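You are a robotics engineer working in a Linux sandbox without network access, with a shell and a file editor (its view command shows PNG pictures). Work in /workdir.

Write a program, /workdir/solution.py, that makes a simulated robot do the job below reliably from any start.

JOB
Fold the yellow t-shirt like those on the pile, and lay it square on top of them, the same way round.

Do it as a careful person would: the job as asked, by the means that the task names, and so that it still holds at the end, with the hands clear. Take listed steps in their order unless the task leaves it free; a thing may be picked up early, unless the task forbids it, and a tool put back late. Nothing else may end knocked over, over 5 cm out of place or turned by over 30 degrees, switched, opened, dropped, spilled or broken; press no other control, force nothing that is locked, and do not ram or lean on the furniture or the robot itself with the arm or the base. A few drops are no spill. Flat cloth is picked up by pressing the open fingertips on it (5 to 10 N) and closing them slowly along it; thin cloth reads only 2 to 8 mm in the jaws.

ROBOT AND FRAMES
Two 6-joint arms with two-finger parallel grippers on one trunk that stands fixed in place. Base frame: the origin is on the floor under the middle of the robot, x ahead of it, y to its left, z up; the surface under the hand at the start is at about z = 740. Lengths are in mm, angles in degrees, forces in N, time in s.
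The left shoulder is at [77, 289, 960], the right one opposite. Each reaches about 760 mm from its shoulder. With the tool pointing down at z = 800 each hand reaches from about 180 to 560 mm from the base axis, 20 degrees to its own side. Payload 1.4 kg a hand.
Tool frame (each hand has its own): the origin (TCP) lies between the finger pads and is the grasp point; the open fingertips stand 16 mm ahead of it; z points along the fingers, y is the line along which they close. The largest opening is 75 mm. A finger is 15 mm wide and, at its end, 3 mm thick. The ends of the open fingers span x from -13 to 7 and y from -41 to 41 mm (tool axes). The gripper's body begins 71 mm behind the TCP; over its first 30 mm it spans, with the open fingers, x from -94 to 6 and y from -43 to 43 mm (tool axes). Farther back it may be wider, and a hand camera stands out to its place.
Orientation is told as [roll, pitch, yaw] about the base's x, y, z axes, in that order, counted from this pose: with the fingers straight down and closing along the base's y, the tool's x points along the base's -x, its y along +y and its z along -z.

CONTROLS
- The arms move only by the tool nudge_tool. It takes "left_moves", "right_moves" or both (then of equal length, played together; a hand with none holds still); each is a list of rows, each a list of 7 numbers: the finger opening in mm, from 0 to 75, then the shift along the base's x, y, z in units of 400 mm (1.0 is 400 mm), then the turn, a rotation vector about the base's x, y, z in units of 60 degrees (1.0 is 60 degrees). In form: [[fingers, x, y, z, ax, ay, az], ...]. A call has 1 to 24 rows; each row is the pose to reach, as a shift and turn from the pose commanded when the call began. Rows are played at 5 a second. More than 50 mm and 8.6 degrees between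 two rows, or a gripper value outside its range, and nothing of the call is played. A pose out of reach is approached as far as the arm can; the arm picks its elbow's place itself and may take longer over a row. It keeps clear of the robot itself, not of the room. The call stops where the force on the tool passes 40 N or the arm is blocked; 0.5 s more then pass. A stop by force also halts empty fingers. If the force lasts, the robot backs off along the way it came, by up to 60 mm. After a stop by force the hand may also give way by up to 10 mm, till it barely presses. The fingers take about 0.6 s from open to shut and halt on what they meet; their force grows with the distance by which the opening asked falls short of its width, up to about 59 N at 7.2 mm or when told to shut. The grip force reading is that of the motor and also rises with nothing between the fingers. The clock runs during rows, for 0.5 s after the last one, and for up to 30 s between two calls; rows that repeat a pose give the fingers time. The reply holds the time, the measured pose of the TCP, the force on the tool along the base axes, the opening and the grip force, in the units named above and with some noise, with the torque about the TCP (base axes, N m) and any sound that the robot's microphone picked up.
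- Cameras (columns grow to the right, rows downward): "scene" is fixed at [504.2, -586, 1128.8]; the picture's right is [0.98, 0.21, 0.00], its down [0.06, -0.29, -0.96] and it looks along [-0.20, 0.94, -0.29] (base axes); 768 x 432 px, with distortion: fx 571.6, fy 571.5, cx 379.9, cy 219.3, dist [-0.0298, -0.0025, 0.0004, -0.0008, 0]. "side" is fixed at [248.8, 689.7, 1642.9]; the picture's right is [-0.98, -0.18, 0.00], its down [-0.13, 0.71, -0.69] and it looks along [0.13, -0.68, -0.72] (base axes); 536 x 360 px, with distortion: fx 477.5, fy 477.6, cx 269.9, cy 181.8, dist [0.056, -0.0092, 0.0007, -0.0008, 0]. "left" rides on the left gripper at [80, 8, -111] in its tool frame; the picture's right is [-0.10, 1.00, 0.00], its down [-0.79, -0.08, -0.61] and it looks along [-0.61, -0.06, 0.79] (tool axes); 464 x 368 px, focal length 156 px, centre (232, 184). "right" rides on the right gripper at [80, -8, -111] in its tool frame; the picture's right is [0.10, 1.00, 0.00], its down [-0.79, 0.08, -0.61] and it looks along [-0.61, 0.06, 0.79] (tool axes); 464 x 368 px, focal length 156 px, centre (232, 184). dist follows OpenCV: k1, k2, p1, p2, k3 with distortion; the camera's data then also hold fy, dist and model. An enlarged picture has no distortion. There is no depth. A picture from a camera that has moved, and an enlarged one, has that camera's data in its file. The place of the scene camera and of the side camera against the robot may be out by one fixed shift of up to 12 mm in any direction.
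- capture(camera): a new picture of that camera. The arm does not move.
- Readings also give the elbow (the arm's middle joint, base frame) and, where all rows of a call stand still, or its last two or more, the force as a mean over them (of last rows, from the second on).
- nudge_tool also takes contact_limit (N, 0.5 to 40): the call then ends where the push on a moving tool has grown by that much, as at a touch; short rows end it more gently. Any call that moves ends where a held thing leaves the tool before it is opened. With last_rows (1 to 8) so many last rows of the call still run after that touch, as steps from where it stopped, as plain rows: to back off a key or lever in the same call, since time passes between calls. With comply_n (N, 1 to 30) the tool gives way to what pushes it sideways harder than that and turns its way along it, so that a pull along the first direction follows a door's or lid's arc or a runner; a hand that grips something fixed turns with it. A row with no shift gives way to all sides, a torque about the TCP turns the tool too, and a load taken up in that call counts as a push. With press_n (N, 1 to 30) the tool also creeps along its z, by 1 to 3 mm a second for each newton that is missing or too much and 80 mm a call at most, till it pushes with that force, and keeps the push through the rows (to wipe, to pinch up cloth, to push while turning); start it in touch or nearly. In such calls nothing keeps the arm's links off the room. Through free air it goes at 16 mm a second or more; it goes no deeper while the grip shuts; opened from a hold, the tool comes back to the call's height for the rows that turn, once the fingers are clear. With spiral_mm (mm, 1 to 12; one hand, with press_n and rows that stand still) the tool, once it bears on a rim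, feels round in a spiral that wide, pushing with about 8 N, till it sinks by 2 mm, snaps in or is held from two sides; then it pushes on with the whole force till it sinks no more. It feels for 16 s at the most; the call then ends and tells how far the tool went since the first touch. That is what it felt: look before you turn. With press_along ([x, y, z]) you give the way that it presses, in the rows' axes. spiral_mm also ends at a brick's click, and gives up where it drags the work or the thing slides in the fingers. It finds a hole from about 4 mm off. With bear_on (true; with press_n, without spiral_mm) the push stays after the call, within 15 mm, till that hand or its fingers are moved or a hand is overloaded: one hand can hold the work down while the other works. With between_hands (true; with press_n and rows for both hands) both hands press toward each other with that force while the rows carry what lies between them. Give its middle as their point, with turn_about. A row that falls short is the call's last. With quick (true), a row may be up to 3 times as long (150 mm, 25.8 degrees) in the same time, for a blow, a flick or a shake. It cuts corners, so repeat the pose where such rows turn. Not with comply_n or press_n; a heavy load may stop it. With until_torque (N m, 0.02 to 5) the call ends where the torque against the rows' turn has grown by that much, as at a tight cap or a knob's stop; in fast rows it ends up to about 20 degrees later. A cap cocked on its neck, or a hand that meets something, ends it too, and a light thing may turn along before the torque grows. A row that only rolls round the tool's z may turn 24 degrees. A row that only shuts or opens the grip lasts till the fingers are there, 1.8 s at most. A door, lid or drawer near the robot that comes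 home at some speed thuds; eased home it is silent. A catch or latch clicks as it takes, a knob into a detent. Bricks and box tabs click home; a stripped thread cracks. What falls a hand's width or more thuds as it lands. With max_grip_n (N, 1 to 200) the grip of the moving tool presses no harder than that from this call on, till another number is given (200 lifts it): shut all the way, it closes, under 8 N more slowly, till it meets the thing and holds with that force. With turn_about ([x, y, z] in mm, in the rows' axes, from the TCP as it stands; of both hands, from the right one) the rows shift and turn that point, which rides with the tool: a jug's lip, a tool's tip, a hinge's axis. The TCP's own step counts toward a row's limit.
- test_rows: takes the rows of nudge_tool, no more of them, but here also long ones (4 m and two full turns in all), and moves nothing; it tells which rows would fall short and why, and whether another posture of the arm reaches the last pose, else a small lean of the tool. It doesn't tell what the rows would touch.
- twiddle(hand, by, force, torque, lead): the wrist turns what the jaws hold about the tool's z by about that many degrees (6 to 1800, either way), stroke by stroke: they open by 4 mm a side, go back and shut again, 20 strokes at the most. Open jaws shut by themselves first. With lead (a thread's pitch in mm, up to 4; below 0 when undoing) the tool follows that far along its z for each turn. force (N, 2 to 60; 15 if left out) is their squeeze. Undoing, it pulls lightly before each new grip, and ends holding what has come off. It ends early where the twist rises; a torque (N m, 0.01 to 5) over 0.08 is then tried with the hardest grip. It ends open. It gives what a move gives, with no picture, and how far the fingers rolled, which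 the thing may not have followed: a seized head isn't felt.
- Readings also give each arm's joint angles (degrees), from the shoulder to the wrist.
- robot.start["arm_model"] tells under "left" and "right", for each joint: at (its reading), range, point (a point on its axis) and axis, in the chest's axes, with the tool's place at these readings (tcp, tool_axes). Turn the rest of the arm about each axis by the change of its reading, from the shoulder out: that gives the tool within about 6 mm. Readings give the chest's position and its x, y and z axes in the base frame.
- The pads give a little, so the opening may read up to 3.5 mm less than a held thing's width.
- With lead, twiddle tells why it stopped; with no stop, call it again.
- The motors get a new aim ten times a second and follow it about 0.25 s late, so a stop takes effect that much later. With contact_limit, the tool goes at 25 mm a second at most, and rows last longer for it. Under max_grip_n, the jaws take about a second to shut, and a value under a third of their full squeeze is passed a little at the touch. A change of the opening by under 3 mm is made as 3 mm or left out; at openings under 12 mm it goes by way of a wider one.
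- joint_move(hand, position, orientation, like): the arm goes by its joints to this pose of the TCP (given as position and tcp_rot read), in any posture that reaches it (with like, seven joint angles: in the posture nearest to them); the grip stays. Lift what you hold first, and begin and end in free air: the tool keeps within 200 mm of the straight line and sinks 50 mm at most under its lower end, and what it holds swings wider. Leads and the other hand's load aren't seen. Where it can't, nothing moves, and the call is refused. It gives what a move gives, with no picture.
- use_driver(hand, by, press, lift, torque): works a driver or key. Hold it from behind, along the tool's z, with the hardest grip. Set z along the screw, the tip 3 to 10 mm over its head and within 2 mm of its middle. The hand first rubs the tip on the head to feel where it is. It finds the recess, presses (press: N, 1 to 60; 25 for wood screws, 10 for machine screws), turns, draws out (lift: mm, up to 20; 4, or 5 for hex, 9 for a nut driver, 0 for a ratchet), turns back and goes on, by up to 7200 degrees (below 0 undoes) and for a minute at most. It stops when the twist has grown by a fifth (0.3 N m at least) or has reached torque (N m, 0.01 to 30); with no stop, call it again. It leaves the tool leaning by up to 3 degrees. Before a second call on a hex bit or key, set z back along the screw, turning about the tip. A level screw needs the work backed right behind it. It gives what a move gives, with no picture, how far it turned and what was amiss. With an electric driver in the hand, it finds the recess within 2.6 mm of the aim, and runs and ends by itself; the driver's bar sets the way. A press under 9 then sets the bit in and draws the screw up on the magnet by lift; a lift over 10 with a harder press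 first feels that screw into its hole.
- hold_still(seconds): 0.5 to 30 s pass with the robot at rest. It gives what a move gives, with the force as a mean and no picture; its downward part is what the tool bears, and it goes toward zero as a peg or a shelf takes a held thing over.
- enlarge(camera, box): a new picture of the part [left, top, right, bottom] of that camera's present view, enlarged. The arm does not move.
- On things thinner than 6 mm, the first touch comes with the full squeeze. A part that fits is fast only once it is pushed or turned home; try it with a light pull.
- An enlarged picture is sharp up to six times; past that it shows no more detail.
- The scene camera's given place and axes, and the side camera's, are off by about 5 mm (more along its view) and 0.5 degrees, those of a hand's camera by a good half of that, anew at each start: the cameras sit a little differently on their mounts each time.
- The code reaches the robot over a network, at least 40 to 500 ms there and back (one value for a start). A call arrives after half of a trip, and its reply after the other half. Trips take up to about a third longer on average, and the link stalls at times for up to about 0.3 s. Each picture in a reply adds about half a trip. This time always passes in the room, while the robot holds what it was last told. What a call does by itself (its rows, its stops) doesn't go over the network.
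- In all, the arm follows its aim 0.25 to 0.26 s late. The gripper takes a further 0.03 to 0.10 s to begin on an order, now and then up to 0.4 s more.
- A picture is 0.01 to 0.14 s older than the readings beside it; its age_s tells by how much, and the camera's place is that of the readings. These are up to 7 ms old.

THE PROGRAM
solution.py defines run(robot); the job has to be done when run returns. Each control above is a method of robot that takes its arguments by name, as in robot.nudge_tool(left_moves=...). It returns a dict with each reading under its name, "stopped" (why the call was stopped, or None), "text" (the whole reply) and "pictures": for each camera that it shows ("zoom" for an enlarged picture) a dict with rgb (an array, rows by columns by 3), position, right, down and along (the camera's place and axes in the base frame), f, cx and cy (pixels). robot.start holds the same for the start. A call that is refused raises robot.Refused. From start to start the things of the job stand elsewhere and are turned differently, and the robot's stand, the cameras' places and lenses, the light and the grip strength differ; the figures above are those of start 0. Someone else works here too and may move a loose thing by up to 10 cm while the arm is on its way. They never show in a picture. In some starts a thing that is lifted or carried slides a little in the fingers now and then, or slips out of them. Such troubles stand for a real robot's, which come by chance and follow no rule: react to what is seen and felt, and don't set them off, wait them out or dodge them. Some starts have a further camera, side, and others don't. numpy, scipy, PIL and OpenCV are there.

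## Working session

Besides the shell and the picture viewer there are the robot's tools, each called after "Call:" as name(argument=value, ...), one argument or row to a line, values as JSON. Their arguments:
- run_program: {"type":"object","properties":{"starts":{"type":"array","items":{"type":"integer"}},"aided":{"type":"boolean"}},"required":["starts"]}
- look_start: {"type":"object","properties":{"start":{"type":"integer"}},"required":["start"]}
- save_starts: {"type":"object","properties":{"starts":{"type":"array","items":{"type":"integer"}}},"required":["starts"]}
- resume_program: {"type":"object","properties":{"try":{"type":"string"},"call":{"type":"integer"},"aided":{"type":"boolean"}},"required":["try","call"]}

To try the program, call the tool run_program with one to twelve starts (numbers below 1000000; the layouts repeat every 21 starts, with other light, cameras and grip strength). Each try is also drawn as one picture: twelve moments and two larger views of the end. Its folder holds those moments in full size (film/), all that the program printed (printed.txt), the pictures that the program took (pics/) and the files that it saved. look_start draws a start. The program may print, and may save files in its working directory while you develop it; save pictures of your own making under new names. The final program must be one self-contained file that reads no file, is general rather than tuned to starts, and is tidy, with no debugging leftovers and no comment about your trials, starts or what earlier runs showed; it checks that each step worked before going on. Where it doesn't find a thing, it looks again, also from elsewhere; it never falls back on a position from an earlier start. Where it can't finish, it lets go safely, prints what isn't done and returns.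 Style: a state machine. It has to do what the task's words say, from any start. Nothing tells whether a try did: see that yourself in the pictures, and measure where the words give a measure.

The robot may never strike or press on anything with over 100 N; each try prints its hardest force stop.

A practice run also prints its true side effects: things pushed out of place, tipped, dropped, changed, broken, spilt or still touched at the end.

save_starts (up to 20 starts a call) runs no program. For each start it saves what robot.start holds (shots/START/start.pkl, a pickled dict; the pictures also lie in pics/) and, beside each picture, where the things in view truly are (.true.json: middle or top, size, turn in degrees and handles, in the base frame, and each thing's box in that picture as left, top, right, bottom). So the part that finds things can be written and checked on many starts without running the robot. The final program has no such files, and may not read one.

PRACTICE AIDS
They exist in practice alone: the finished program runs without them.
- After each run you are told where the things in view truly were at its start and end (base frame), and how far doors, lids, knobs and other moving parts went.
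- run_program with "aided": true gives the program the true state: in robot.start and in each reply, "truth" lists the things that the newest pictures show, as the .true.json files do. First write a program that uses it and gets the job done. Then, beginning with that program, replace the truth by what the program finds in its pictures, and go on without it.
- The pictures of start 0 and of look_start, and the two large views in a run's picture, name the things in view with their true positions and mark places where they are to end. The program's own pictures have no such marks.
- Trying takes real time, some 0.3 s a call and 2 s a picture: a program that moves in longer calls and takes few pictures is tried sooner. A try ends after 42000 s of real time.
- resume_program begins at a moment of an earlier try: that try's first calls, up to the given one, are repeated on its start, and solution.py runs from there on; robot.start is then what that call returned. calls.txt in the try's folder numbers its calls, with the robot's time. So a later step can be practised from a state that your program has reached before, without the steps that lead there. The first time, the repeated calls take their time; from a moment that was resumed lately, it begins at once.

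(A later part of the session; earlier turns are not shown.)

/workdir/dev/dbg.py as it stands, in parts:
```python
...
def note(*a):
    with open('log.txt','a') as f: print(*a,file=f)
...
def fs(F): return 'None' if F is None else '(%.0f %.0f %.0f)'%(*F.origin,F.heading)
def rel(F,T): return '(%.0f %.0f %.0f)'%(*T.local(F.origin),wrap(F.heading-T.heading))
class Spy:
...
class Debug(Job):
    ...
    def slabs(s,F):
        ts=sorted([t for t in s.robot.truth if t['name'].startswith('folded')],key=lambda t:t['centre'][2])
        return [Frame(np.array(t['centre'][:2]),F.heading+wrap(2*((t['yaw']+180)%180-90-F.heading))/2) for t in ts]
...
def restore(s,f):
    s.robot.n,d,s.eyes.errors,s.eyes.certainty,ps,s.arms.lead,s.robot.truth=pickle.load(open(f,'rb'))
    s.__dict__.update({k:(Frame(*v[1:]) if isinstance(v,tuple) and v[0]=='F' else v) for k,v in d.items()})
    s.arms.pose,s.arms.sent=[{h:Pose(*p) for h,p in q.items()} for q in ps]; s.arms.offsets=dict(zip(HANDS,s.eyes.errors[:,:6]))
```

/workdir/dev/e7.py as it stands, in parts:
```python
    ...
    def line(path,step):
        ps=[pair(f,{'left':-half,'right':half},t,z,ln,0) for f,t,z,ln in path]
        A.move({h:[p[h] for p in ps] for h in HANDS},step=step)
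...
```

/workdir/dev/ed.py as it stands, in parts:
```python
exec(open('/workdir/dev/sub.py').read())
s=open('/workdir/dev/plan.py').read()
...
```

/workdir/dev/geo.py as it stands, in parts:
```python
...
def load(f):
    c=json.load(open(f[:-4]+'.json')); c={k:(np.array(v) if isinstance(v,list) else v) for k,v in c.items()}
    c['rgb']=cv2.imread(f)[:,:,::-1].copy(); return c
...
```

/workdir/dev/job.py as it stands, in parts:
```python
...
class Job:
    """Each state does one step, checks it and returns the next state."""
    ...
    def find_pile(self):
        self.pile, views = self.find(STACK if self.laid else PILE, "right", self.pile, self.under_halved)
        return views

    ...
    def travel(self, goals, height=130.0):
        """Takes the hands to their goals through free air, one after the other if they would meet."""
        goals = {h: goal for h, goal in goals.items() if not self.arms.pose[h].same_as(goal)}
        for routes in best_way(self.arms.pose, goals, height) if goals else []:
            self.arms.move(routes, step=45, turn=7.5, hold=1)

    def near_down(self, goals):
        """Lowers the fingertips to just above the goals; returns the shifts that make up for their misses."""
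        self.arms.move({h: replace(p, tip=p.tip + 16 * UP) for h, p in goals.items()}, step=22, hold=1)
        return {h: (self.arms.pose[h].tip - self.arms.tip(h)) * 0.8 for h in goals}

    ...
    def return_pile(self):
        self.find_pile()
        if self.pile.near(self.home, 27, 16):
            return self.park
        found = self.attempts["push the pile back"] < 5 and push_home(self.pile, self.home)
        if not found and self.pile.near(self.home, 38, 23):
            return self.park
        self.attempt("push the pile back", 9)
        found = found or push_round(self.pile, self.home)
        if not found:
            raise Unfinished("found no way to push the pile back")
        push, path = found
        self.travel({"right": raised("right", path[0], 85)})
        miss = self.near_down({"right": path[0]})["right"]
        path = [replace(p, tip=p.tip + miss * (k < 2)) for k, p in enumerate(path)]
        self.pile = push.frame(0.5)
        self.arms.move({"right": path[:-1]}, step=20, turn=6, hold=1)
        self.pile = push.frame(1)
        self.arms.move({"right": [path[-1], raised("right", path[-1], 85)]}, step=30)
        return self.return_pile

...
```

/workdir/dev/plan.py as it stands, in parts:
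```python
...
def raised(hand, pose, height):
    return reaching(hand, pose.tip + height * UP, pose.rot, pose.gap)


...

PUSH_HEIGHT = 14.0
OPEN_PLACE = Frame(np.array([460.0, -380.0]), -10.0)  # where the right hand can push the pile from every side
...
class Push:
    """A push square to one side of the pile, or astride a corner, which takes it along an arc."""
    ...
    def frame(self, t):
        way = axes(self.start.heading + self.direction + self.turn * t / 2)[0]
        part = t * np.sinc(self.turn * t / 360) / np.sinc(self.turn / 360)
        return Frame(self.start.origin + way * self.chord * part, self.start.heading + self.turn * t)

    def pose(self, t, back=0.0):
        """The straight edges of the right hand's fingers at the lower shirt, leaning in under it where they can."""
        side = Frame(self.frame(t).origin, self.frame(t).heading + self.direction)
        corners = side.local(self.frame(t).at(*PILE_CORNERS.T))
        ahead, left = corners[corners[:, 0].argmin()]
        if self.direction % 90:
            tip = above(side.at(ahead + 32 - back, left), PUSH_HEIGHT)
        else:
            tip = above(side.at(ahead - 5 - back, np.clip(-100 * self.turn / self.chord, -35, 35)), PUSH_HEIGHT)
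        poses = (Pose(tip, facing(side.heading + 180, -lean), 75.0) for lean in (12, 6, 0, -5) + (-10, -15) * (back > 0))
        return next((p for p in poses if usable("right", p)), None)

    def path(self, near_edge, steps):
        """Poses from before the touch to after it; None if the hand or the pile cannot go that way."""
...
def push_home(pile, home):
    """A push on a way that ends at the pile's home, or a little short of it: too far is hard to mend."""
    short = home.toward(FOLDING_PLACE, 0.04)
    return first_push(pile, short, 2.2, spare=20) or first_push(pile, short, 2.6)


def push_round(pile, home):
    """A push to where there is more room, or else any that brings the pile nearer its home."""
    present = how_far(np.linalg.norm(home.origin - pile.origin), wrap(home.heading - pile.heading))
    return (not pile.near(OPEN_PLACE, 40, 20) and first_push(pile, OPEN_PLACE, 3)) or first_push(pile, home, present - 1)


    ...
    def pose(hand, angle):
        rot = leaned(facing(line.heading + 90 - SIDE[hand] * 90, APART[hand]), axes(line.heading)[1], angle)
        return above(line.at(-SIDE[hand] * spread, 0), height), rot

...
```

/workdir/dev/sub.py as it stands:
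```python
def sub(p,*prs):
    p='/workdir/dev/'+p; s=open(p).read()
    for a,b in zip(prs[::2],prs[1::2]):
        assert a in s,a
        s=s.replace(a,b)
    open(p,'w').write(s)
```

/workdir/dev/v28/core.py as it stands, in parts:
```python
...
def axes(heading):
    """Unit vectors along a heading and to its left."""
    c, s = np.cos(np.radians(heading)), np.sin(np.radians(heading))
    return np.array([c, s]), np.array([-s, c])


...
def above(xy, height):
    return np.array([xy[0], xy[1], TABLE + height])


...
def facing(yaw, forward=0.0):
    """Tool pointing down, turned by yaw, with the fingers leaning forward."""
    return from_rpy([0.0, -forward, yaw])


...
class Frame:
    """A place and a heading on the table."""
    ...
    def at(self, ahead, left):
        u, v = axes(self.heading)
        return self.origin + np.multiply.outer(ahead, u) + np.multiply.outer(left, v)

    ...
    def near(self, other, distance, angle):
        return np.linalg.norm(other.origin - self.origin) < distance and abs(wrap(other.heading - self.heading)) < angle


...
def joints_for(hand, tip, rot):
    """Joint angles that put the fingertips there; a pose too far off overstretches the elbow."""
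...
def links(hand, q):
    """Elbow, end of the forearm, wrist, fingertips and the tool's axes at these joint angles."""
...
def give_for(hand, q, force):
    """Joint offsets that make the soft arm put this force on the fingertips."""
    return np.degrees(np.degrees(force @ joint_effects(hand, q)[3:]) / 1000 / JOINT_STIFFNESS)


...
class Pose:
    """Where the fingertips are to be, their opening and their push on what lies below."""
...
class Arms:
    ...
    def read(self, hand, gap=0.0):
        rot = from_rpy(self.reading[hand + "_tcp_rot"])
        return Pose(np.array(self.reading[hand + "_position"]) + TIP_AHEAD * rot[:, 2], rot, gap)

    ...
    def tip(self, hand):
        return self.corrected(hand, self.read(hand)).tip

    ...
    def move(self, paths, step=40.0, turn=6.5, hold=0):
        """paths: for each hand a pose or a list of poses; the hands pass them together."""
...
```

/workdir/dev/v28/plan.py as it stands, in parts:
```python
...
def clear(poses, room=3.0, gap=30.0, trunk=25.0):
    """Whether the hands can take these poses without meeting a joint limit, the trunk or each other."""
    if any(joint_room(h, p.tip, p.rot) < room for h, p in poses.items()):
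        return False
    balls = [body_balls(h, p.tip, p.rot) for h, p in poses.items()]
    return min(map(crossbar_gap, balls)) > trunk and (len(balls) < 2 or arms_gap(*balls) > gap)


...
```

View /workdir/dev/t.png

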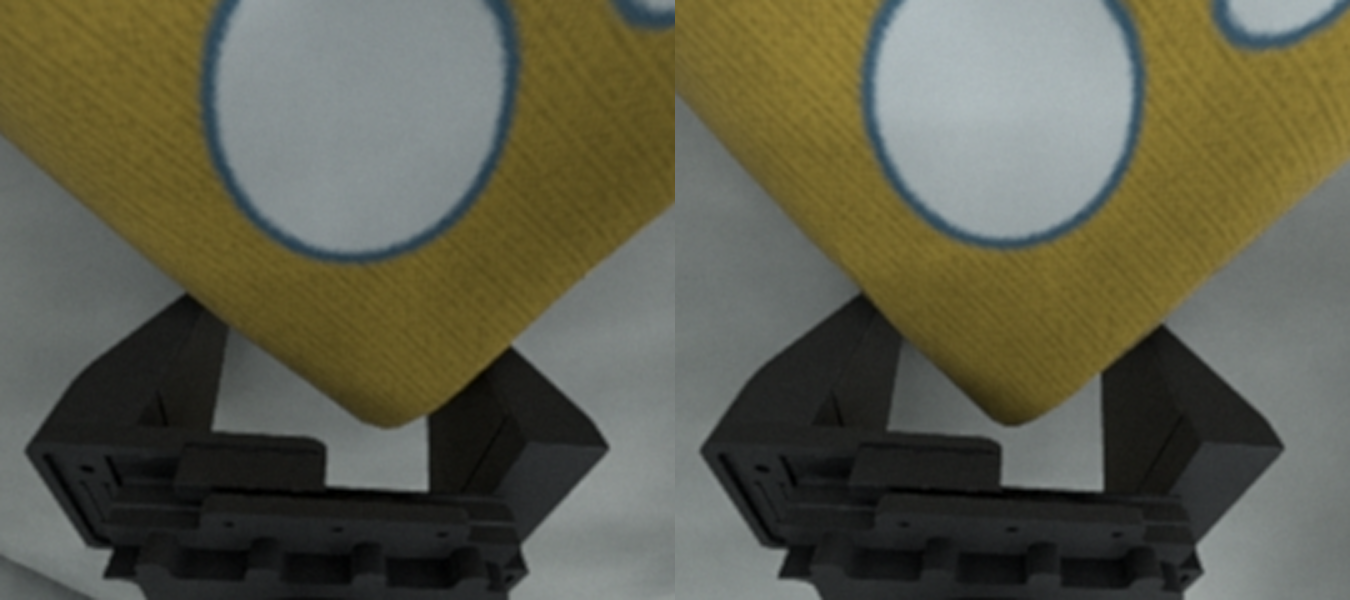

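```bash
cd /workdir; cat > /tmp/g.py <<'E'
__name__='x'; exec(open('/workdir/dev/fake.py').read()); np.set_printoptions(precision=1,suppress=True)
for start,P in ((Frame(np.array([434,-199.]),-68),(315,160,56)),(Frame(np.array([434,-199.]),-64),(270,200,80)),(Frame(np.array([434,-199.]),-64),(180,80,24)),(Frame(np.array([434,-199.]),-64),(0,90,24)),(Frame(np.array([444,-380.]),-15),(90,80,24)),(Frame(np.array([444,-335.]),7),(270,120,16))):
    push=Push(start,*P); path=push.path(150,8); print(P)
    for k in (1,3,6,9):
        p=path[k]; q=joints_for('right',p.tip,p.rot); way=np.r_[axes(push.frame((k-1)/8).heading+P[0])[0],0]
        g=give_for('right',q,way*5); print('  ',k,p.tip,q,'give',g,'e',links('right',q-g)[3]-p.tip)
E
python3 /tmp/g.py
```

```text
(315, 160, 56)
   1 [466.2 -86.9 754. ] [30.9 61.8 59.2 59.1  0.  36.1] give [-1.   0.6  1.3  4.9 -2.6 -0. ] e [18.7 31.1  7. ]
   3 [ 426.7 -122.4  754. ] [34.2 56.9 72.1 59.2 -8.7 46.2] give [-1.2  0.5  1.1  4.  -2.9 -0. ] e [11.9 29.8  0.5]
   6 [ 386.3 -190.7  754. ] [ 31.3  37.9 108.6  37.5 -11.3  70.3] give [-1.2  0.2  0.7  1.9 -3.8 -0. ] e [ 2.9 24.  -2.3]
   9 [ 373. -269.  754.] [ 20.2  25.1 131.9  20.3 -11.7 103.1] give [-1.  -0.2 -0.5 -1.3 -3.9 -0. ] e [-13.9  13.   -7.6]
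(270, 200, 80)
   1 [ 508.1 -123.9  754. ] [21.7 64.4 53.3 57.3  0.4  4.3] give [-0.1  0.7  1.5  6.2 -0.3 -0. ] e [35.3 16.5 12.4]
   3 [ 434.2 -134.9  754. ] [27.4 64.9 56.4 70.1 -3.8 18.2] give [-0.6  0.7  1.4  5.5 -1.3 -0. ] e [26.6 23.1  1.4]
   6 [ 341.4 -196.2  754. ] [ 31.2  37.3 110.   41.3  -8.4  44.2] give [-0.9  0.5  1.4  4.1 -2.8 -0. ] e [18.8 27.4 -0.7]
   9 [ 291.6 -295.7  754. ] [ 21.4  16.7 145.9  18.6 -11.9  84.5] give [-0.8  0.1  0.2  0.5 -4.  -0. ] e [-0.8 16.  -4.6]
(180, 80, 24)
   1 [ 513.3 -293.3  754. ] [ -7.7  65.6  54.9  66.3  10.  -55.7] give [ 1.5  0.4  0.8  3.2  3.3 -0. ] e [ 17.8 -24.8  -0.1]
   3 [ 513.  -266.8  754. ] [ -4.1  67.   52.   68.1   9.7 -53.3] give [ 1.4  0.4  0.9  3.4  3.2 -0. ] e [ 20.3 -23.2   0.1]
   6 [ 507.3 -227.6  754. ] [  2.9  62.4  59.3  62.    4.7 -51.8] give [ 1.4  0.5  1.   3.7  3.3 -0. ] e [ 25.3 -20.6   2.4]
   9 [ 495.6 -189.8  754. ] [  8.2  62.4  59.3  62.3   4.5 -48.1] give [ 1.3  0.5  1.   4.   3.1 -0. ] e [ 28.7 -16.7   2.8]
(0, 90, 24)
   1 [ 357.6 -103.3  754. ] [ 45.8  40.2 104.4  39.6 -11.3  69.8] give [-1.3  0.2  0.7  2.  -3.8 -0. ] e [-3.4 24.5 -2.2]
   3 [ 359.  -131.6  754. ] [ 42.8  35.5 113.1  33.7 -11.8  79. ] give [-1.2  0.1  0.4  1.1 -4.  -0. ] e [-6.3 20.4 -3.5]
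   6 [ 366.7 -173.4  754. ] [ 36.5  29.7 123.7  25.7 -12.   94.6] give [-1.1 -0.1 -0.2 -0.5 -4.  -0. ] e [-12.6  13.5  -6.1]
   9 [ 380.7 -213.5  754. ] [ 28.2  25.8 130.7  19.  -11.1 112.3] give [-1.  -0.3 -0.8 -2.2 -3.7 -0. ] e [-21.2   7.4  -9.5]
(90, 80, 24)
   1 [ 447.2 -483.9  754. ] [-35.6  53.9  77.9  52.5  11.2 -69. ] give [ 1.5  0.3  0.6  2.   3.8 -0. ] e [ -1.2 -27.3  -1.7]
   3 [ 462.3 -463.3  754. ] [-32.   56.   73.8  54.9  11.  -66.6] give [ 1.5  0.3  0.7  2.3  3.7 -0. ] e [  1.5 -28.   -1.3]
   6 [ 480.6 -429.7  754. ] [-26.6  58.8  68.3  58.3  10.7 -62.9] give [ 1.5  0.3  0.7  2.6  3.6 -0. ] e [  5.8 -28.4  -0.8]
   9 [ 493.4 -393.7  754. ] [-21.3  61.1  63.7  61.3  10.3 -59.2] give [ 1.5  0.4  0.8  2.9  3.5 -0. ] e [ 10.2 -28.   -0.4]
(270, 120, 16)
   1 [ 418.6 -237.9  754. ] [ 22.2  40.1 104.5  38.6 -11.6  74.5] give [-1.3  0.2  0.5  1.5 -3.9 -0. ] e [ 3.6 23.2 -2.8]
   3 [ 416.6 -269.6  754. ] [ 17.8  36.8 110.7  34.  -11.9  83. ] give [-1.3  0.1  0.2  0.7 -4.  -0. ] e [-0.  20.9 -4.1]
   6 [ 417.8 -317.3  754. ] [ 10.2  33.3 117.2  28.1 -11.9  96.9] give [-1.2 -0.1 -0.2 -0.7 -4.  -0. ] e [-7.  18.4 -6.6]
   9 [ 423.9 -364.5  754. ] [  1.7  31.6 120.3  23.7 -11.2 111.7] give [-1.1 -0.3 -0.7 -2.1 -3.8 -0. ] e [-14.8  17.6  -9.7]
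```

```bash
cd /workdir; python3 - <<'E'
exec(open('/workdir/dev/sub.py').read())
sub('plan.py','PUSH_HEIGHT = 14.0','PUSH_HEIGHT = 9.0','(12, 6, 0, -5) + (-10, -15)','(12, 8, 4, 0, -5) + (-10, -15)')
sub('job.py','''        if self.pile.near(self.home, 27, 16):
            return self.park
        found = self.attempts["push the pile back"] < 5 and push_home(self.pile, self.home)
        if not found and self.pile.near(self.home, 38, 23):
            return self.park
''','''        pushes = min(self.attempts["push the pile back"], 4)
        if self.pile.near(self.home, 22 + 4 * pushes, 14 + 2 * pushes):
            return self.park
        found = push_home(self.pile, self.home)
        if not found and self.pile.near(self.home, 38, 22):
            return self.park
''')
E
cat > dev/e19.py <<'E'
HOMES=[(457,-405,23),(476,-457,19),(332,-359,22),(376,-317,16),(360,-301,31),(550,-377,-20),(316,-347,15),(428,-309,-30),(451,-327,-1),(427,-303,1),(432,-445,8),(538,-248,9),(451,-305,-28),(383,-449,-30),(449,-394,6),(482,-487,19),(342,-310,-32),(463,-368,-27),(407,-446,5),(473,-472,11),(442,-390,-7)]
class Try(Debug):
    def locate(s,*a): return Job.locate(s,*a)
    def tour(s,goals):
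        for g in goals:
            s.home=Frame(np.array(g[:2],float),g[2]); s.attempts.clear(); note('GOAL',g)
            while True:
                s.find_pile(); T=s.slabs(s.pile); note('   est',fs(s.pile),'lower',rel(T[0],s.pile),'upper-lower',rel(T[1],T[0]))
                n=s.attempts['p']=s.attempts['p']+1
                if s.pile.near(s.home,18+4*n,12+2*n) or n>4: break
                f=push_home(s.pile,s.home) or push_round(s.pile,s.home)
                if not f: break
                push,path=f; s.travel({"right": raised("right", path[0], 85)})
                miss=s.near_down({"right": path[0]})["right"]
                path=[replace(p,tip=p.tip+miss*(k<2)) for k,p in enumerate(path)]; out=[]
                for part in (path[:3],path[3:6],path[6:-1]):
                    s.arms.move({"right":part},step=20,turn=6); out+=[s.arms.tip('right')-s.arms.pose['right'].tip,'F%.0f'%s.arms.reading['right_ft_force'][2]]
                note(f'push {push.direction:.0f}/{push.chord:.0f}/{push.turn:.0f} miss',miss,*out); s.pile=push.frame(1)
                s.arms.move({"right": [path[-1], raised("right", path[-1], 85)]}, step=30)
first_push=_first_push
def run(robot):
    J=Try(Spy(robot)); restore(J,'/workdir/runs/029_start2108/laid.pkl'); F=(432,-200,-62)
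    J.tour([HOMES[8],F,HOMES[19],F,HOMES[2],F,HOMES[7],HOMES[11]])
E
dev/mk.sh dev/core.py dev/see.py dev/plan.py dev/job.py dev/dbg.py dev/e19.py
```

```text
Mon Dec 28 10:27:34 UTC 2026
```

Call:
resume_program(
  try="029_start2108",
  call=64,
  aided=true,
)

```text
start 2108: the program crashed; ended at 654 s after 205 calls; force stops 1, the hardest at 40 N; side effects: tee pile was pushed out of place; picture: runs/031_start2108/film.png
truly, at the start (base frame, mm): yellow t-shirt middle [501.0, 146.0, 742.0], its own corners (two of the hem, then the upper outer ends) [[250.0, 281.0, 742.0], [293.0, -49.0, 742.0], [647.0, -90.0, 743.0], [582.0, 410.0, 743.0]], the middle of its top edge [702.0, 172.0, 742.0], 100% lying open; folded yellow t-shirt middle [453.0, -330.0, 771.0], turned -89.0 degrees; folded yellow t-shirt middle [451.0, -327.0, 750.0], turned -91.0 degrees
truly, at the end (base frame, mm): yellow t-shirt middle [474.0, -172.0, 794.0], its own corners (two of the hem, then the upper outer ends) [[520.0, -226.0, 783.0], [549.0, -267.0, 783.0], [526.0, -171.0, 793.0], [443.0, -225.0, 782.0]], the middle of its top edge [587.0, -204.0, 783.0], 28% lying open; folded yellow t-shirt middle [481.0, -178.0, 750.0], turned -111.0 degrees; folded yellow t-shirt middle [485.0, -180.0, 771.0], turned -115.0 degrees
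Traceback (most recent call last):
  File "solution.py", line 1145, in run
    J.tour([HOMES[8],F,HOMES[19],F,HOMES[2],F,HOMES[7],HOMES[11]])
    ~~~~~~^^^^^^^^^^^^^^^^^^^^^^^^^^^^^^^^^^^^^^^^^^^^^^^^^^^^^^^^
  File "solution.py", line 1139, in tour
    s.arms.move({"right":part},step=20,turn=6); out+=[s.arms.tip('right')-s.arms.pose['right'].tip,'F%.0f'%s.arms.reading['right_ft_force'][2]]
    ~~~~~~~~~~~^^^^^^^^^^^^^^^^^^^^^^^^^^^^^^^
  File "solution.py", line 278, in move
    self.play(rows[first:first + 24])
    ~~~~~~~~~^^^^^^^^^^^^^^^^^^^^^^^^
  File "solution.py", line 305, in play
    raise Halted(self.reading["stopped"] or "a pose was out of reach")
<run_path>.Halted: stopped in row 5 (right hand): the force on the tool passed its limit at 40 N (the readings are from after the stop); the commanded pose is now the measured one
```

```bash
cd /workdir; sed 's/\. / /g; s/\.\]/]/g; s/  */ /g; s/\[ /[/g' runs/031_start2108/log.txt | cut -c1-200
```

```text
GOAL (451, -327, -1)
 est (434 -201 -69) lower (-10 4 3) upper-lower (2 0 2)
push 315/160/56 miss [1 -1 1] [9 11 11] F3 [6 12 12] F5 [10 9 14] F6
 est (435 -350 -21) lower (-0 28 -4) upper-lower (15 -21 11)
push 90/40/16 miss [2 -1 2] [-3 3 -3] F1 [-0 -1 -1] F2 [1 -3 1] F1
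 est (444 -323 -11) lower (6 16 -7) upper-lower (13 -7 15)
GOAL (432, -200, -62)
 est (444 -326 -11) lower (6 18 -7) upper-lower (13 -7 15)
push 270/20/-8 miss [1 -2 1] [-6 3 -9] F-1 [-7 3 -9] F-1 [0 5 -1] F0
 est (436 -356 -19) lower (4 21 -4) upper-lower (15 -11 13)
push 90/60/-24 miss [1 -1 2] [-5 4 -3] F-3 [-5 2 -3] F-3 [-6 2 -3] F-3
 est (465 -312 -37) lower (-3 2 -4) upper-lower (13 -0 6)
push 270/50/24 miss [4 -0 4] [3 3 -2] F1 [-9 2 -8] F-3 [-5 4 -4] F-2
 est (438 -355 -15) lower (3 0 -3) upper-lower (10 2 6)
push 90/50/-24 miss [2 -2 3] [-5 2 -4] F-3 [-5 0 -3] F-3 [-6 3 -3] F-4
 est (459 -312 -37) lower (-4 -0 -2) upper-lower (13 1 4)
GOAL (473, -472, 11)
 est (459 -314 -37) lower (-5 2 -2) upper-lower (13 1 4)
push 315/80/16 miss [2 1 2] [-3 2 -3] F-2 [-6 2 -3] F-2 [-6 0 -4] F-3
 est (468 -393 -25) lower (-2 5 -1) upper-lower (13 -1 3)
push 270/70/32 miss [6 -0 4] [-8 0 -4] F-2 [-8 4 -5] F-2 [-5 3 -5] F-4
 est (449 -458 4) lower (7 1 -2) upper-lower (6 -0 4)
GOAL (432, -200, -62)
 est (449 -457 4) lower (7 1 -2) upper-lower (6 -0 4)
push 90/80/-16 miss [4 -2 3] [1 -6 2] F1 [-6 1 -6] F-3 [-6 1 -6] F-3
 est (451 -379 -10) lower (5 -7 -2) upper-lower (8 8 3)
push 90/270/24 miss [1 -0 2] [-2 -1 -6] F-2 [-3 -2 -6] F-3 [-1 -2 -6] F-0
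 est (444 -113 16) lower (5 3 -1) upper-lower (8 -4 1)
push 270/270/-24 miss [-2 -3 -9] [-0 7 -2] F-1 [-4 1 -8] F-2 [-2 2 -7] F-2
 est (462 -376 -12) lower (4 -6 0) upper-lower (9 7 1)
push 90/310/40 miss [1 -0 1] [-1 -1 -7] F-2 [-2 -2 -7] F0 [2 -1 -0] F2
 est (423 -71 28) lower (1 -5 -0) upper-lower (13 1 0)
GOAL (332, -359, 22)
 est (426 -73 27) lower (0 -2 1) upper-lower (13 1 0)
push 270/170/-80 miss [2 -2 1] [0 3 4] F-0 [3 10 3] F-1 [9 6 5] F2
 est (395 -240 -51) lower (-10 8 8) upper-lower (13 -10 -6)
push 180/30/0 miss [4 1 4] [-3 -3 -6] F-4 [-2 -3 -7] F-2 [-2 -2 -7] F-4
 est (387 -223 -53) lower (-15 6 8) upper-lower (8 -7 -7)
push 270/140/64 miss [1 -0 1] [3 4 -7] F-3 [-4 -0 -3] F-3 [-6 1 -1] F-2
 est (318 -356 5) lower (0 2 1) upper-lower (1 -13 -8)
GOAL (432, -200, -62)
 est (317 -359 4) lower (2 5 2) upper-lower (1 -13 -8)
push 90/180/-24 miss [1 -2 3] [-3 -0 -3] F-3 [-2 -1 -2] F-4 [-5 -1 -3] F-3
 est (336 -183 -24) lower (-5 -4 5) upper-lower (5 1 -5)
push 90/140/16 miss [4 -3 4] [-2 1 -4] F2 [-1 -2 -4] F2 [0 -2 -4] F3
 est (375 -48 -7) lower (-4 -11 0) upper-lower (3 5 -4)
push 270/120/-16 miss [-1 -2 -6] [2 2 -6] F-3 [3 6 1] F1 [-1 3 -6] F-2
 est (338 -155 -31) lower (-8 1 5) upper-lower (7 -3 -4)
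push 315/110/16 miss [2 -0 2] [-6 -2 -4] F-3 [-5 -1 -4] F-3 [-5 -2 -3] F-3
 est (382 -241 -5) lower (3 -13 -0) upper-lower (3 3 -3)
GOAL (428, -309, -30)
 est (382 -239 -4) lower (2 -16 -1) upper-lower (3 3 -3)
push 90/30/-8 miss [2 -2 4] [-3 -0 -3] F-3 [-1 -2 -3] F-2 [-2 -1 -3] F-3
 est (390 -209 -13) lower (1 -13 2) upper-lower (3 7 -4)
push 315/100/-16 miss [1 1 2] [-1 -1 -2] F2 [-1 -0 -2] F2 [-1 1 -1] F2
 est (444 -280 -18) lower (3 -11 0) upper-lower (4 1 -4)
push 270/30/-8 miss [1 -0 2] [2 2 3] F1 [1 3 3] F1 [5 6 2] F-1
 est (441 -290 -23) lower (-0 -7 0) upper-lower (5 -2 -4)
GOAL (538, -248, 9)
 est (442 -288 -22) lower (-1 -9 -1) upper-lower (5 -2 -4)
push 90/120/0 miss [2 -2 3] [-4 0 -4] F-3 [-3 0 -5] F-2 [-0 -1 -3] F2
 est (485 -176 -23) lower (-3 -3 2) upper-lower (4 -0 -4)
STOP 269 ["right joints allow a turn about the tool's z of: [190.0, -50.0]", 'stops so far: 1, the hardest at 40 N', 'stopped in row 5 (right hand): the force on the tool passed its limit at 40 N (the
```

```bash
cd /workdir; grep STOP runs/031_start2108/log.txt | cut -c200-600; python3 - <<'E'
exec(open('/workdir/dev/sub.py').read())
sub('plan.py','PUSH_HEIGHT = 9.0','PUSH_HEIGHT = 5.0\nPUSH_LEAN = 6.0  # trailing fingertips may brush the table without wedging',
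'''        """The straight edges of the right hand's fingers at the lower shirt, leaning in under it where they can."""''','''        """The straight edges of the right hand's fingers against both shirts of the pile; None if out of reach."""''',
'''            tip = above(side.at(ahead + 32 - back, left), PUSH_HEIGHT)
        else:
            tip = above(side.at(ahead - 5 - back, np.clip(-100 * self.turn / self.chord, -35, 35)), PUSH_HEIGHT)
        poses = (Pose(tip, facing(side.heading + 180, -lean), 75.0) for lean in (12, 8, 4, 0, -5) + (-10, -15) * (back > 0))
''','''            tip = above(side.at(ahead + 29 - back, left), PUSH_HEIGHT)
        else:
            tip = above(side.at(ahead - 8 - back, np.clip(-100 * self.turn / self.chord, -35, 35)), PUSH_HEIGHT)
        poses = (Pose(tip, facing(side.heading + 180, lean), 75.0) for lean in (PUSH_LEAN,) + (10, 15) * (back > 0))
''')
sub('e19.py',"J.tour([HOMES[8],F,HOMES[19],F,HOMES[2],F,HOMES[7],HOMES[11]])","J.tour([HOMES[8],HOMES[19],HOMES[2],HOMES[7],HOMES[11]])",
"for part in (path[:3],path[3:6],path[6:-1]):","for part in (path[:2],path[2:3],path[3:6],path[6:-1]):")
E
dev/mk.sh dev/core.py dev/see.py dev/plan.py dev/job.py dev/dbg.py dev/e19.py
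```

```text
e readings are from after the stop); the commanded pose is now the measured one'] ('right', [420.3, -49.1, 765.1], [-5.7, -9.4, 2.5], [44.3, 61.0, 0.0, 65.8, 61.8, 101.0, -68.3]) 5
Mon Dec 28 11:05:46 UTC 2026
```

Call:
resume_program(
  try="029_start2108",
  call=64,
  aided=true,
)

```text
start 2108: the program ran to its end; ended at 430 s after 126 calls; force stops 0; side effects: tee pile was pushed out of place; picture: runs/032_start2108/film.png
truly, at the start (base frame, mm): yellow t-shirt middle [501.0, 146.0, 742.0], its own corners (two of the hem, then the upper outer ends) [[250.0, 281.0, 742.0], [293.0, -49.0, 742.0], [647.0, -90.0, 743.0], [582.0, 410.0, 743.0]], the middle of its top edge [702.0, 172.0, 742.0], 100% lying open; folded yellow t-shirt middle [453.0, -330.0, 771.0], turned -89.0 degrees; folded yellow t-shirt middle [451.0, -327.0, 750.0], turned -91.0 degrees
truly, at the end (base frame, mm): yellow t-shirt middle [513.0, -235.0, 794.0], its own corners (two of the hem, then the upper outer ends) [[571.0, -275.0, 783.0], [609.0, -306.0, 783.0], [563.0, -220.0, 793.0], [496.0, -294.0, 782.0]], the middle of its top edge [631.0, -239.0, 783.0], 28% lying open; folded yellow t-shirt middle [529.0, -234.0, 771.0], turned -98.0 degrees; folded yellow t-shirt middle [534.0, -239.0, 750.0], turned -97.0 degrees
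```

```bash
cd /workdir; sed 's/\. / /g; s/\.\]/]/g; s/  */ /g; s/\[ /[/g' runs/032_start2108/log.txt | cut -c1-200
```

```text
GOAL (451, -327, -1)
 est (435 -204 -69) lower (-12 4 3) upper-lower (2 0 2)
push 315/160/56 miss [2 -1 -0] [-3 4 -6] F-2 [-4 3 -6] F-2 [-5 2 -4] F-3 [-2 1 -3] F-3
 est (444 -358 -5) lower (5 -0 -2) upper-lower (1 1 2)
push 90/40/0 miss [2 -1 3] [-3 1 -6] F-2 [-2 -4 -4] F-2 [-2 -4 -4] F-2 [-1 -4 -5] F-2
 est (448 -318 -4) lower (5 -6 -3) upper-lower (1 1 2)
GOAL (473, -472, 11)
 est (448 -318 -4) lower (5 -6 -3) upper-lower (1 1 2)
push 270/110/24 miss [2 -1 2] [-3 1 -4] F-2 [-2 5 -3] F-2 [-3 6 -3] F-2 [-6 4 -3] F-3
 est (460 -425 19) lower (6 7 -4) upper-lower (-1 -6 4)
push 270/40/-8 miss [1 -1 3] [1 1 1] F2 [-4 3 -1] F3 [-3 6 -1] F1 [-3 6 -1] F1
 est (469 -460 10) lower (9 11 -2) upper-lower (-3 -9 3)
GOAL (332, -359, 22)
 est (469 -458 11) lower (9 10 -3) upper-lower (-3 -9 3)
push 90/80/-16 miss [4 -3 5] [3 -1 1] F0 [-1 -1 -6] F-2 [4 -17 -4] F-2 [-4 -5 -4] F-3
 est (463 -377 -4) lower (4 -13 -1) upper-lower (1 7 -1)
push 90/90/40 miss [1 0 0] [-2 -2 -5] F-2 [-1 -2 -2] F1 [2 -0 2] F2 [3 -0 -4] F-3
 est (437 -283 38) lower (-2 -15 -2) upper-lower (4 8 -1)
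push 180/120/-16 miss [1 -1 1] [3 4 1] F1 [3 4 -1] F-2 [-2 1 -6] F-2 [2 2 -3] F-1
 est (336 -349 22) lower (10 -9 -1) upper-lower (-8 5 -1)
GOAL (428, -309, -30)
 est (335 -350 20) lower (11 -8 1) upper-lower (-8 5 -1)
push 270/160/-32 miss [4 1 3] [-3 1 -2] F1 [-1 4 -2] F2 [-1 3 -3] F2 [0 7 -1] F2
 est (344 -494 -9) lower (9 -11 -5) upper-lower (-8 5 -2)
push 90/210/-24 miss [2 -2 2] [-3 3 -4] F-2 [-3 0 -3] F-2 [-4 -3 -2] F-2 [-6 -3 -2] F-3
 est (411 -289 -28) lower (7 -11 -4) upper-lower (-7 3 -1)
GOAL (538, -248, 9)
 est (411 -295 -32) lower (4 -5 0) upper-lower (-7 3 -1)
push 90/150/16 miss [3 -2 3] [-1 0 -2] F2 [-3 -2 -2] F2 [-1 -3 -3] F2 [-1 -4 -3] F2
 est (470 -159 -14) lower (10 -11 -2) upper-lower (-10 7 0)
push 315/90/16 miss [2 -0 2] [-2 -1 -6] F-3 [-2 4 -4] F-1 [-4 4 -4] F-2 [-8 5 -4] F-4
 est (504 -229 -4) lower (19 4 2) upper-lower (-7 2 1)
push 90/20/-8 miss [2 -1 2] [-1 3 -0] F-2 [-2 1 -3] F-2 [-4 -3 -5] F-2 [-4 -3 -4] F-2
 est (518 -215 -12) lower (9 -9 2) upper-lower (-6 7 -2)
push 315/30/8 miss [3 -0 3] [-3 -0 -2] F2 [-3 1 -2] F-1 [-2 4 -5] F-4 [-3 4 -5] F-2
 est (517 -237 -10) lower (17 1 3) upper-lower (-6 4 -1)
```

```bash
cd /workdir; grep '^ON' runs/029_start2108/log.txt | sed 's/\. / /g; s/  */ /g'; python3 -c "
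import cv2,numpy as np,glob
a=sorted(glob.glob('/workdir/runs/032_start2108/pics/*_right.png')); print(len(a))
cv2.imwrite('/workdir/dev/t.png',np.hstack([cv2.resize(cv2.imread(f)[20:200,140:320],None,fx=2,fy=2,interpolation=cv2.INTER_CUBIC) for f in (a[1],a[3],a[7],a[-1])]))"
```

```text
ON pile err (1 1 -0) stack (5 -3 -4) print (5 13 1) 1.00 over 12 own [ 50 -33 92 -62 35 20 -22 -63.] cor [ 86 -104 105 78 -114 93 -100 -80.] neck [103 8.] c [-12 -3.] 795.0 top 821.0
19
```

View /workdir/dev/t.png

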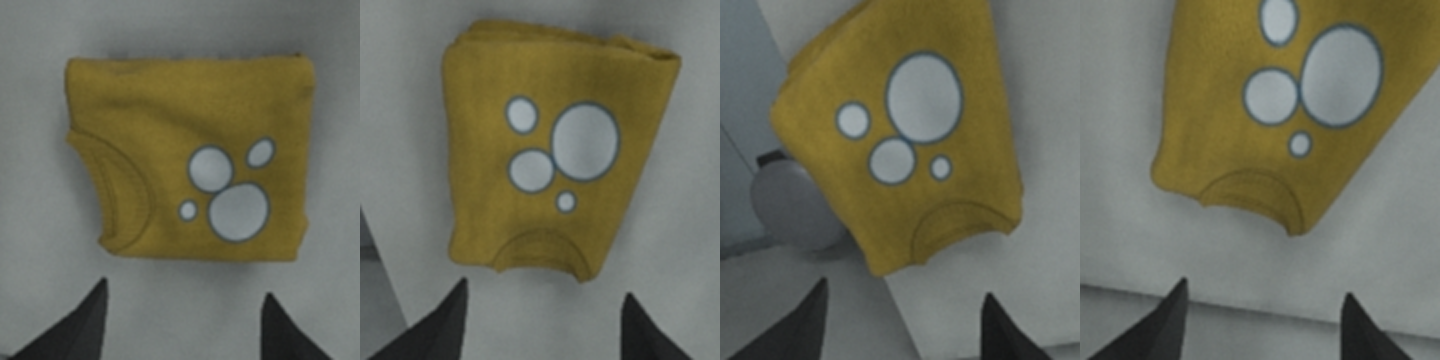

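```bash
cd /workdir; python3 - <<'E'
import cv2,numpy as np,glob,json
a=sorted(glob.glob('/workdir/runs/032_start2108/pics/*_right.png'))
ims=[]
for f in [a[7],a[13]]+[sorted(glob.glob(f'/workdir/runs/029_start{s}/pics/*_right.png'))[-1] for s in (2115,2101)]:
    c=json.load(open(f[:-4]+'.json')); im=cv2.imread(f)
    X,Y=np.meshgrid(np.arange(800,100,-2.),np.arange(-100,-900,-2.),indexing='ij')
    P=np.dstack([X,Y,X*0+740])-c['position']; L=P@np.array([c['right'],c['down'],c['along']]).T
    uv=(np.array([c['cx'],c['cy']])+c['f']*L[...,:2]/np.maximum(L[...,2:],1)).astype(np.float32)
    o=cv2.remap(im,uv,None,cv2.INTER_LINEAR)
    for y in (-500,-600,-700): cv2.line(o,(int((-100-y)/2),0),(int((-100-y)/2),350),(0,0,255),1)
    ims.append(o)
cv2.imwrite('/workdir/dev/t.png',np.hstack(ims))
E
```

```text
(no output)
```

View /workdir/dev/t.png

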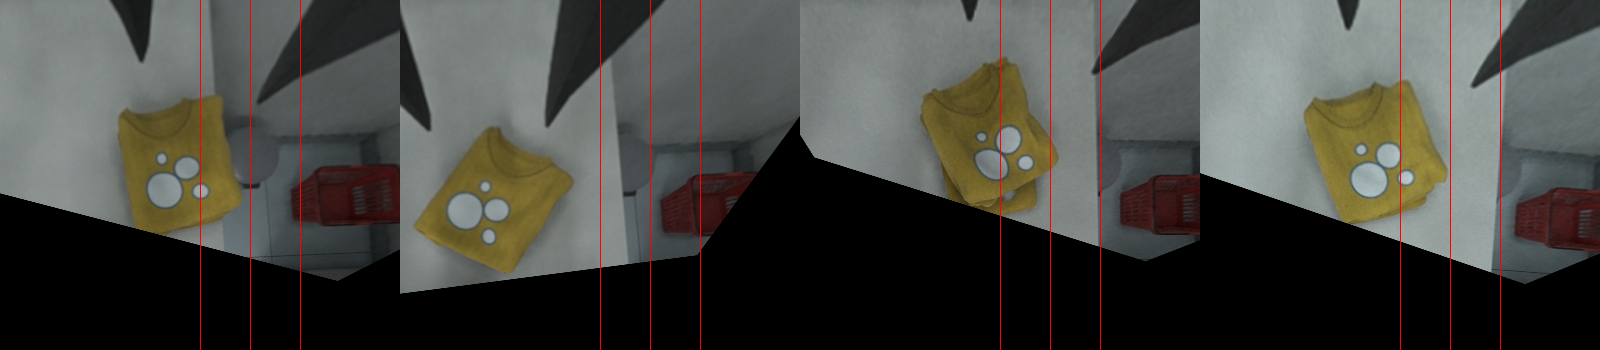

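```bash
cd /workdir; python3 - <<'E'
import cv2,numpy as np,glob,json,re
HOMES=[(457,-405,23),(476,-457,19),(332,-359,22),(376,-317,16),(360,-301,31),(550,-377,-20),(316,-347,15),(428,-309,-30),(451,-327,-1),(427,-303,1),(432,-445,8),(538,-248,9),(451,-305,-28),(383,-449,-30),(449,-394,6),(482,-487,19),(342,-310,-32),(463,-368,-27),(407,-446,5),(473,-472,11),(442,-390,-7)]
best={}
for d in sorted(glob.glob('/workdir/runs/0[12]*_start*')):
    L=int(d.split('start')[-1])%21
    for f in glob.glob(d+'/pics/*_right.json'):
        c=json.load(open(f)); p=c['position']
        s=abs(p[1]-HOMES[L][1]+60)+abs(p[2]-1100)
        if L not in best or s<best[L][0]: best[L]=s,f
ims=[]
for L in range(21):
    f=best[L][1]; c=json.load(open(f)); im=cv2.imread(f[:-5]+'.png'); hy=HOMES[L][1]
    X,Y=np.meshgrid(np.arange(750,150,-3.),hy+np.arange(150,-450,-3.),indexing='ij')
    P=np.dstack([X,Y,X*0+740])-c['position']; Q=P@np.array([c['right'],c['down'],c['along']]).T
    o=cv2.remap(im,(np.array([c['cx'],c['cy']])+c['f']*Q[...,:2]/np.maximum(Q[...,2:],1)).astype(np.float32),None,cv2.INTER_LINEAR)
    for y in (200,300): cv2.line(o,((150+y)//3,0),((150+y)//3,40),(0,0,255),1)
    cv2.putText(o,f'{L} {hy}',(2,14),0,.5,(0,255,255),1); ims.append(o)
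cv2.imwrite('/workdir/dev/t.png',np.vstack([np.hstack(ims[i:i+7]) for i in (0,7,14)]))
E
```

```text
Traceback (most recent call last):
  File "<stdin>", line 12, in <module>
KeyError: 10
```

View /workdir/dev/t.png

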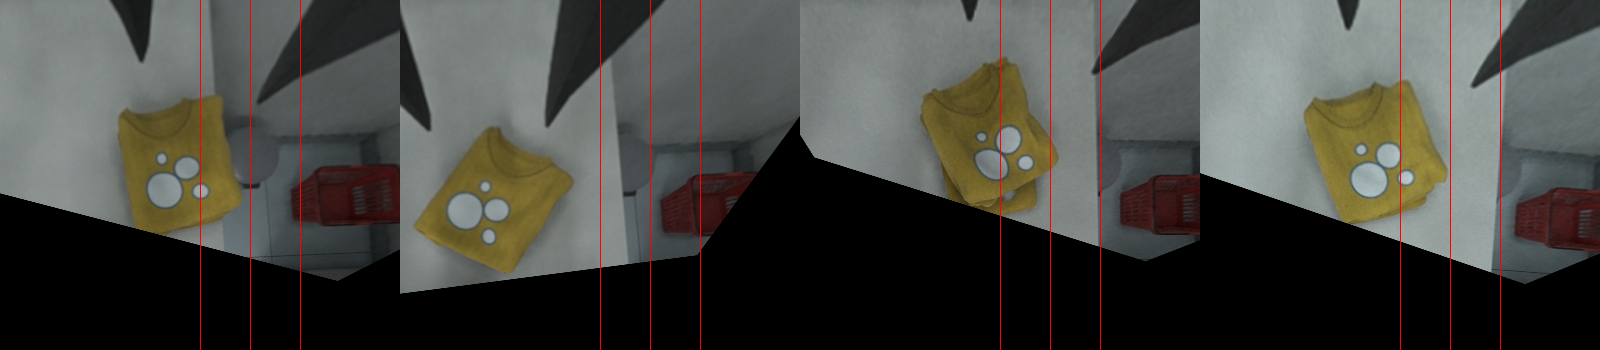

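```bash
cd /workdir; python3 - <<'E'
import cv2,numpy as np,glob,json,re
HOMES=[(457,-405,23),(476,-457,19),(332,-359,22),(376,-317,16),(360,-301,31),(550,-377,-20),(316,-347,15),(428,-309,-30),(451,-327,-1),(427,-303,1),(432,-445,8),(538,-248,9),(451,-305,-28),(383,-449,-30),(449,-394,6),(482,-487,19),(342,-310,-32),(463,-368,-27),(407,-446,5),(473,-472,11),(442,-390,-7)]
best={}
for d in sorted(glob.glob('/workdir/runs/0*_start*'))+glob.glob('/workdir/shots/*'):
    L=int(re.findall(r'\d+',d)[-1])%21
    for f in glob.glob(d+'/pics/*_right.json'):
        c=json.load(open(f)); p=c['position']
        s=abs(p[1]-HOMES[L][1]+60)+abs(p[2]-1100)
        if L not in best or s<best[L][0]: best[L]=s,f
ims=[]
for L in range(21):
    f=best[L][1]; c=json.load(open(f)); im=cv2.imread(f[:-5]+'.png'); hy=HOMES[L][1]
    X,Y=np.meshgrid(np.arange(750,150,-3.),hy+np.arange(150,-450,-3.),indexing='ij')
    P=np.dstack([X,Y,X*0+740])-c['position']; Q=P@np.array([c['right'],c['down'],c['along']]).T
    o=cv2.remap(im,(np.array([c['cx'],c['cy']])+c['f']*Q[...,:2]/np.maximum(Q[...,2:],1)).astype(np.float32),None,cv2.INTER_LINEAR)
    for y in (200,300): cv2.line(o,((150+y)//3,0),((150+y)//3,140),(0,0,255),1)
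    cv2.putText(o,f'{L} {hy}',(2,14),0,.5,(0,255,255),1); ims.append(o)
cv2.imwrite('/workdir/dev/t.png',np.vstack([np.hstack(ims[i:i+7]) for i in (0,7,14)]))
E
```

```text
(no output)
```

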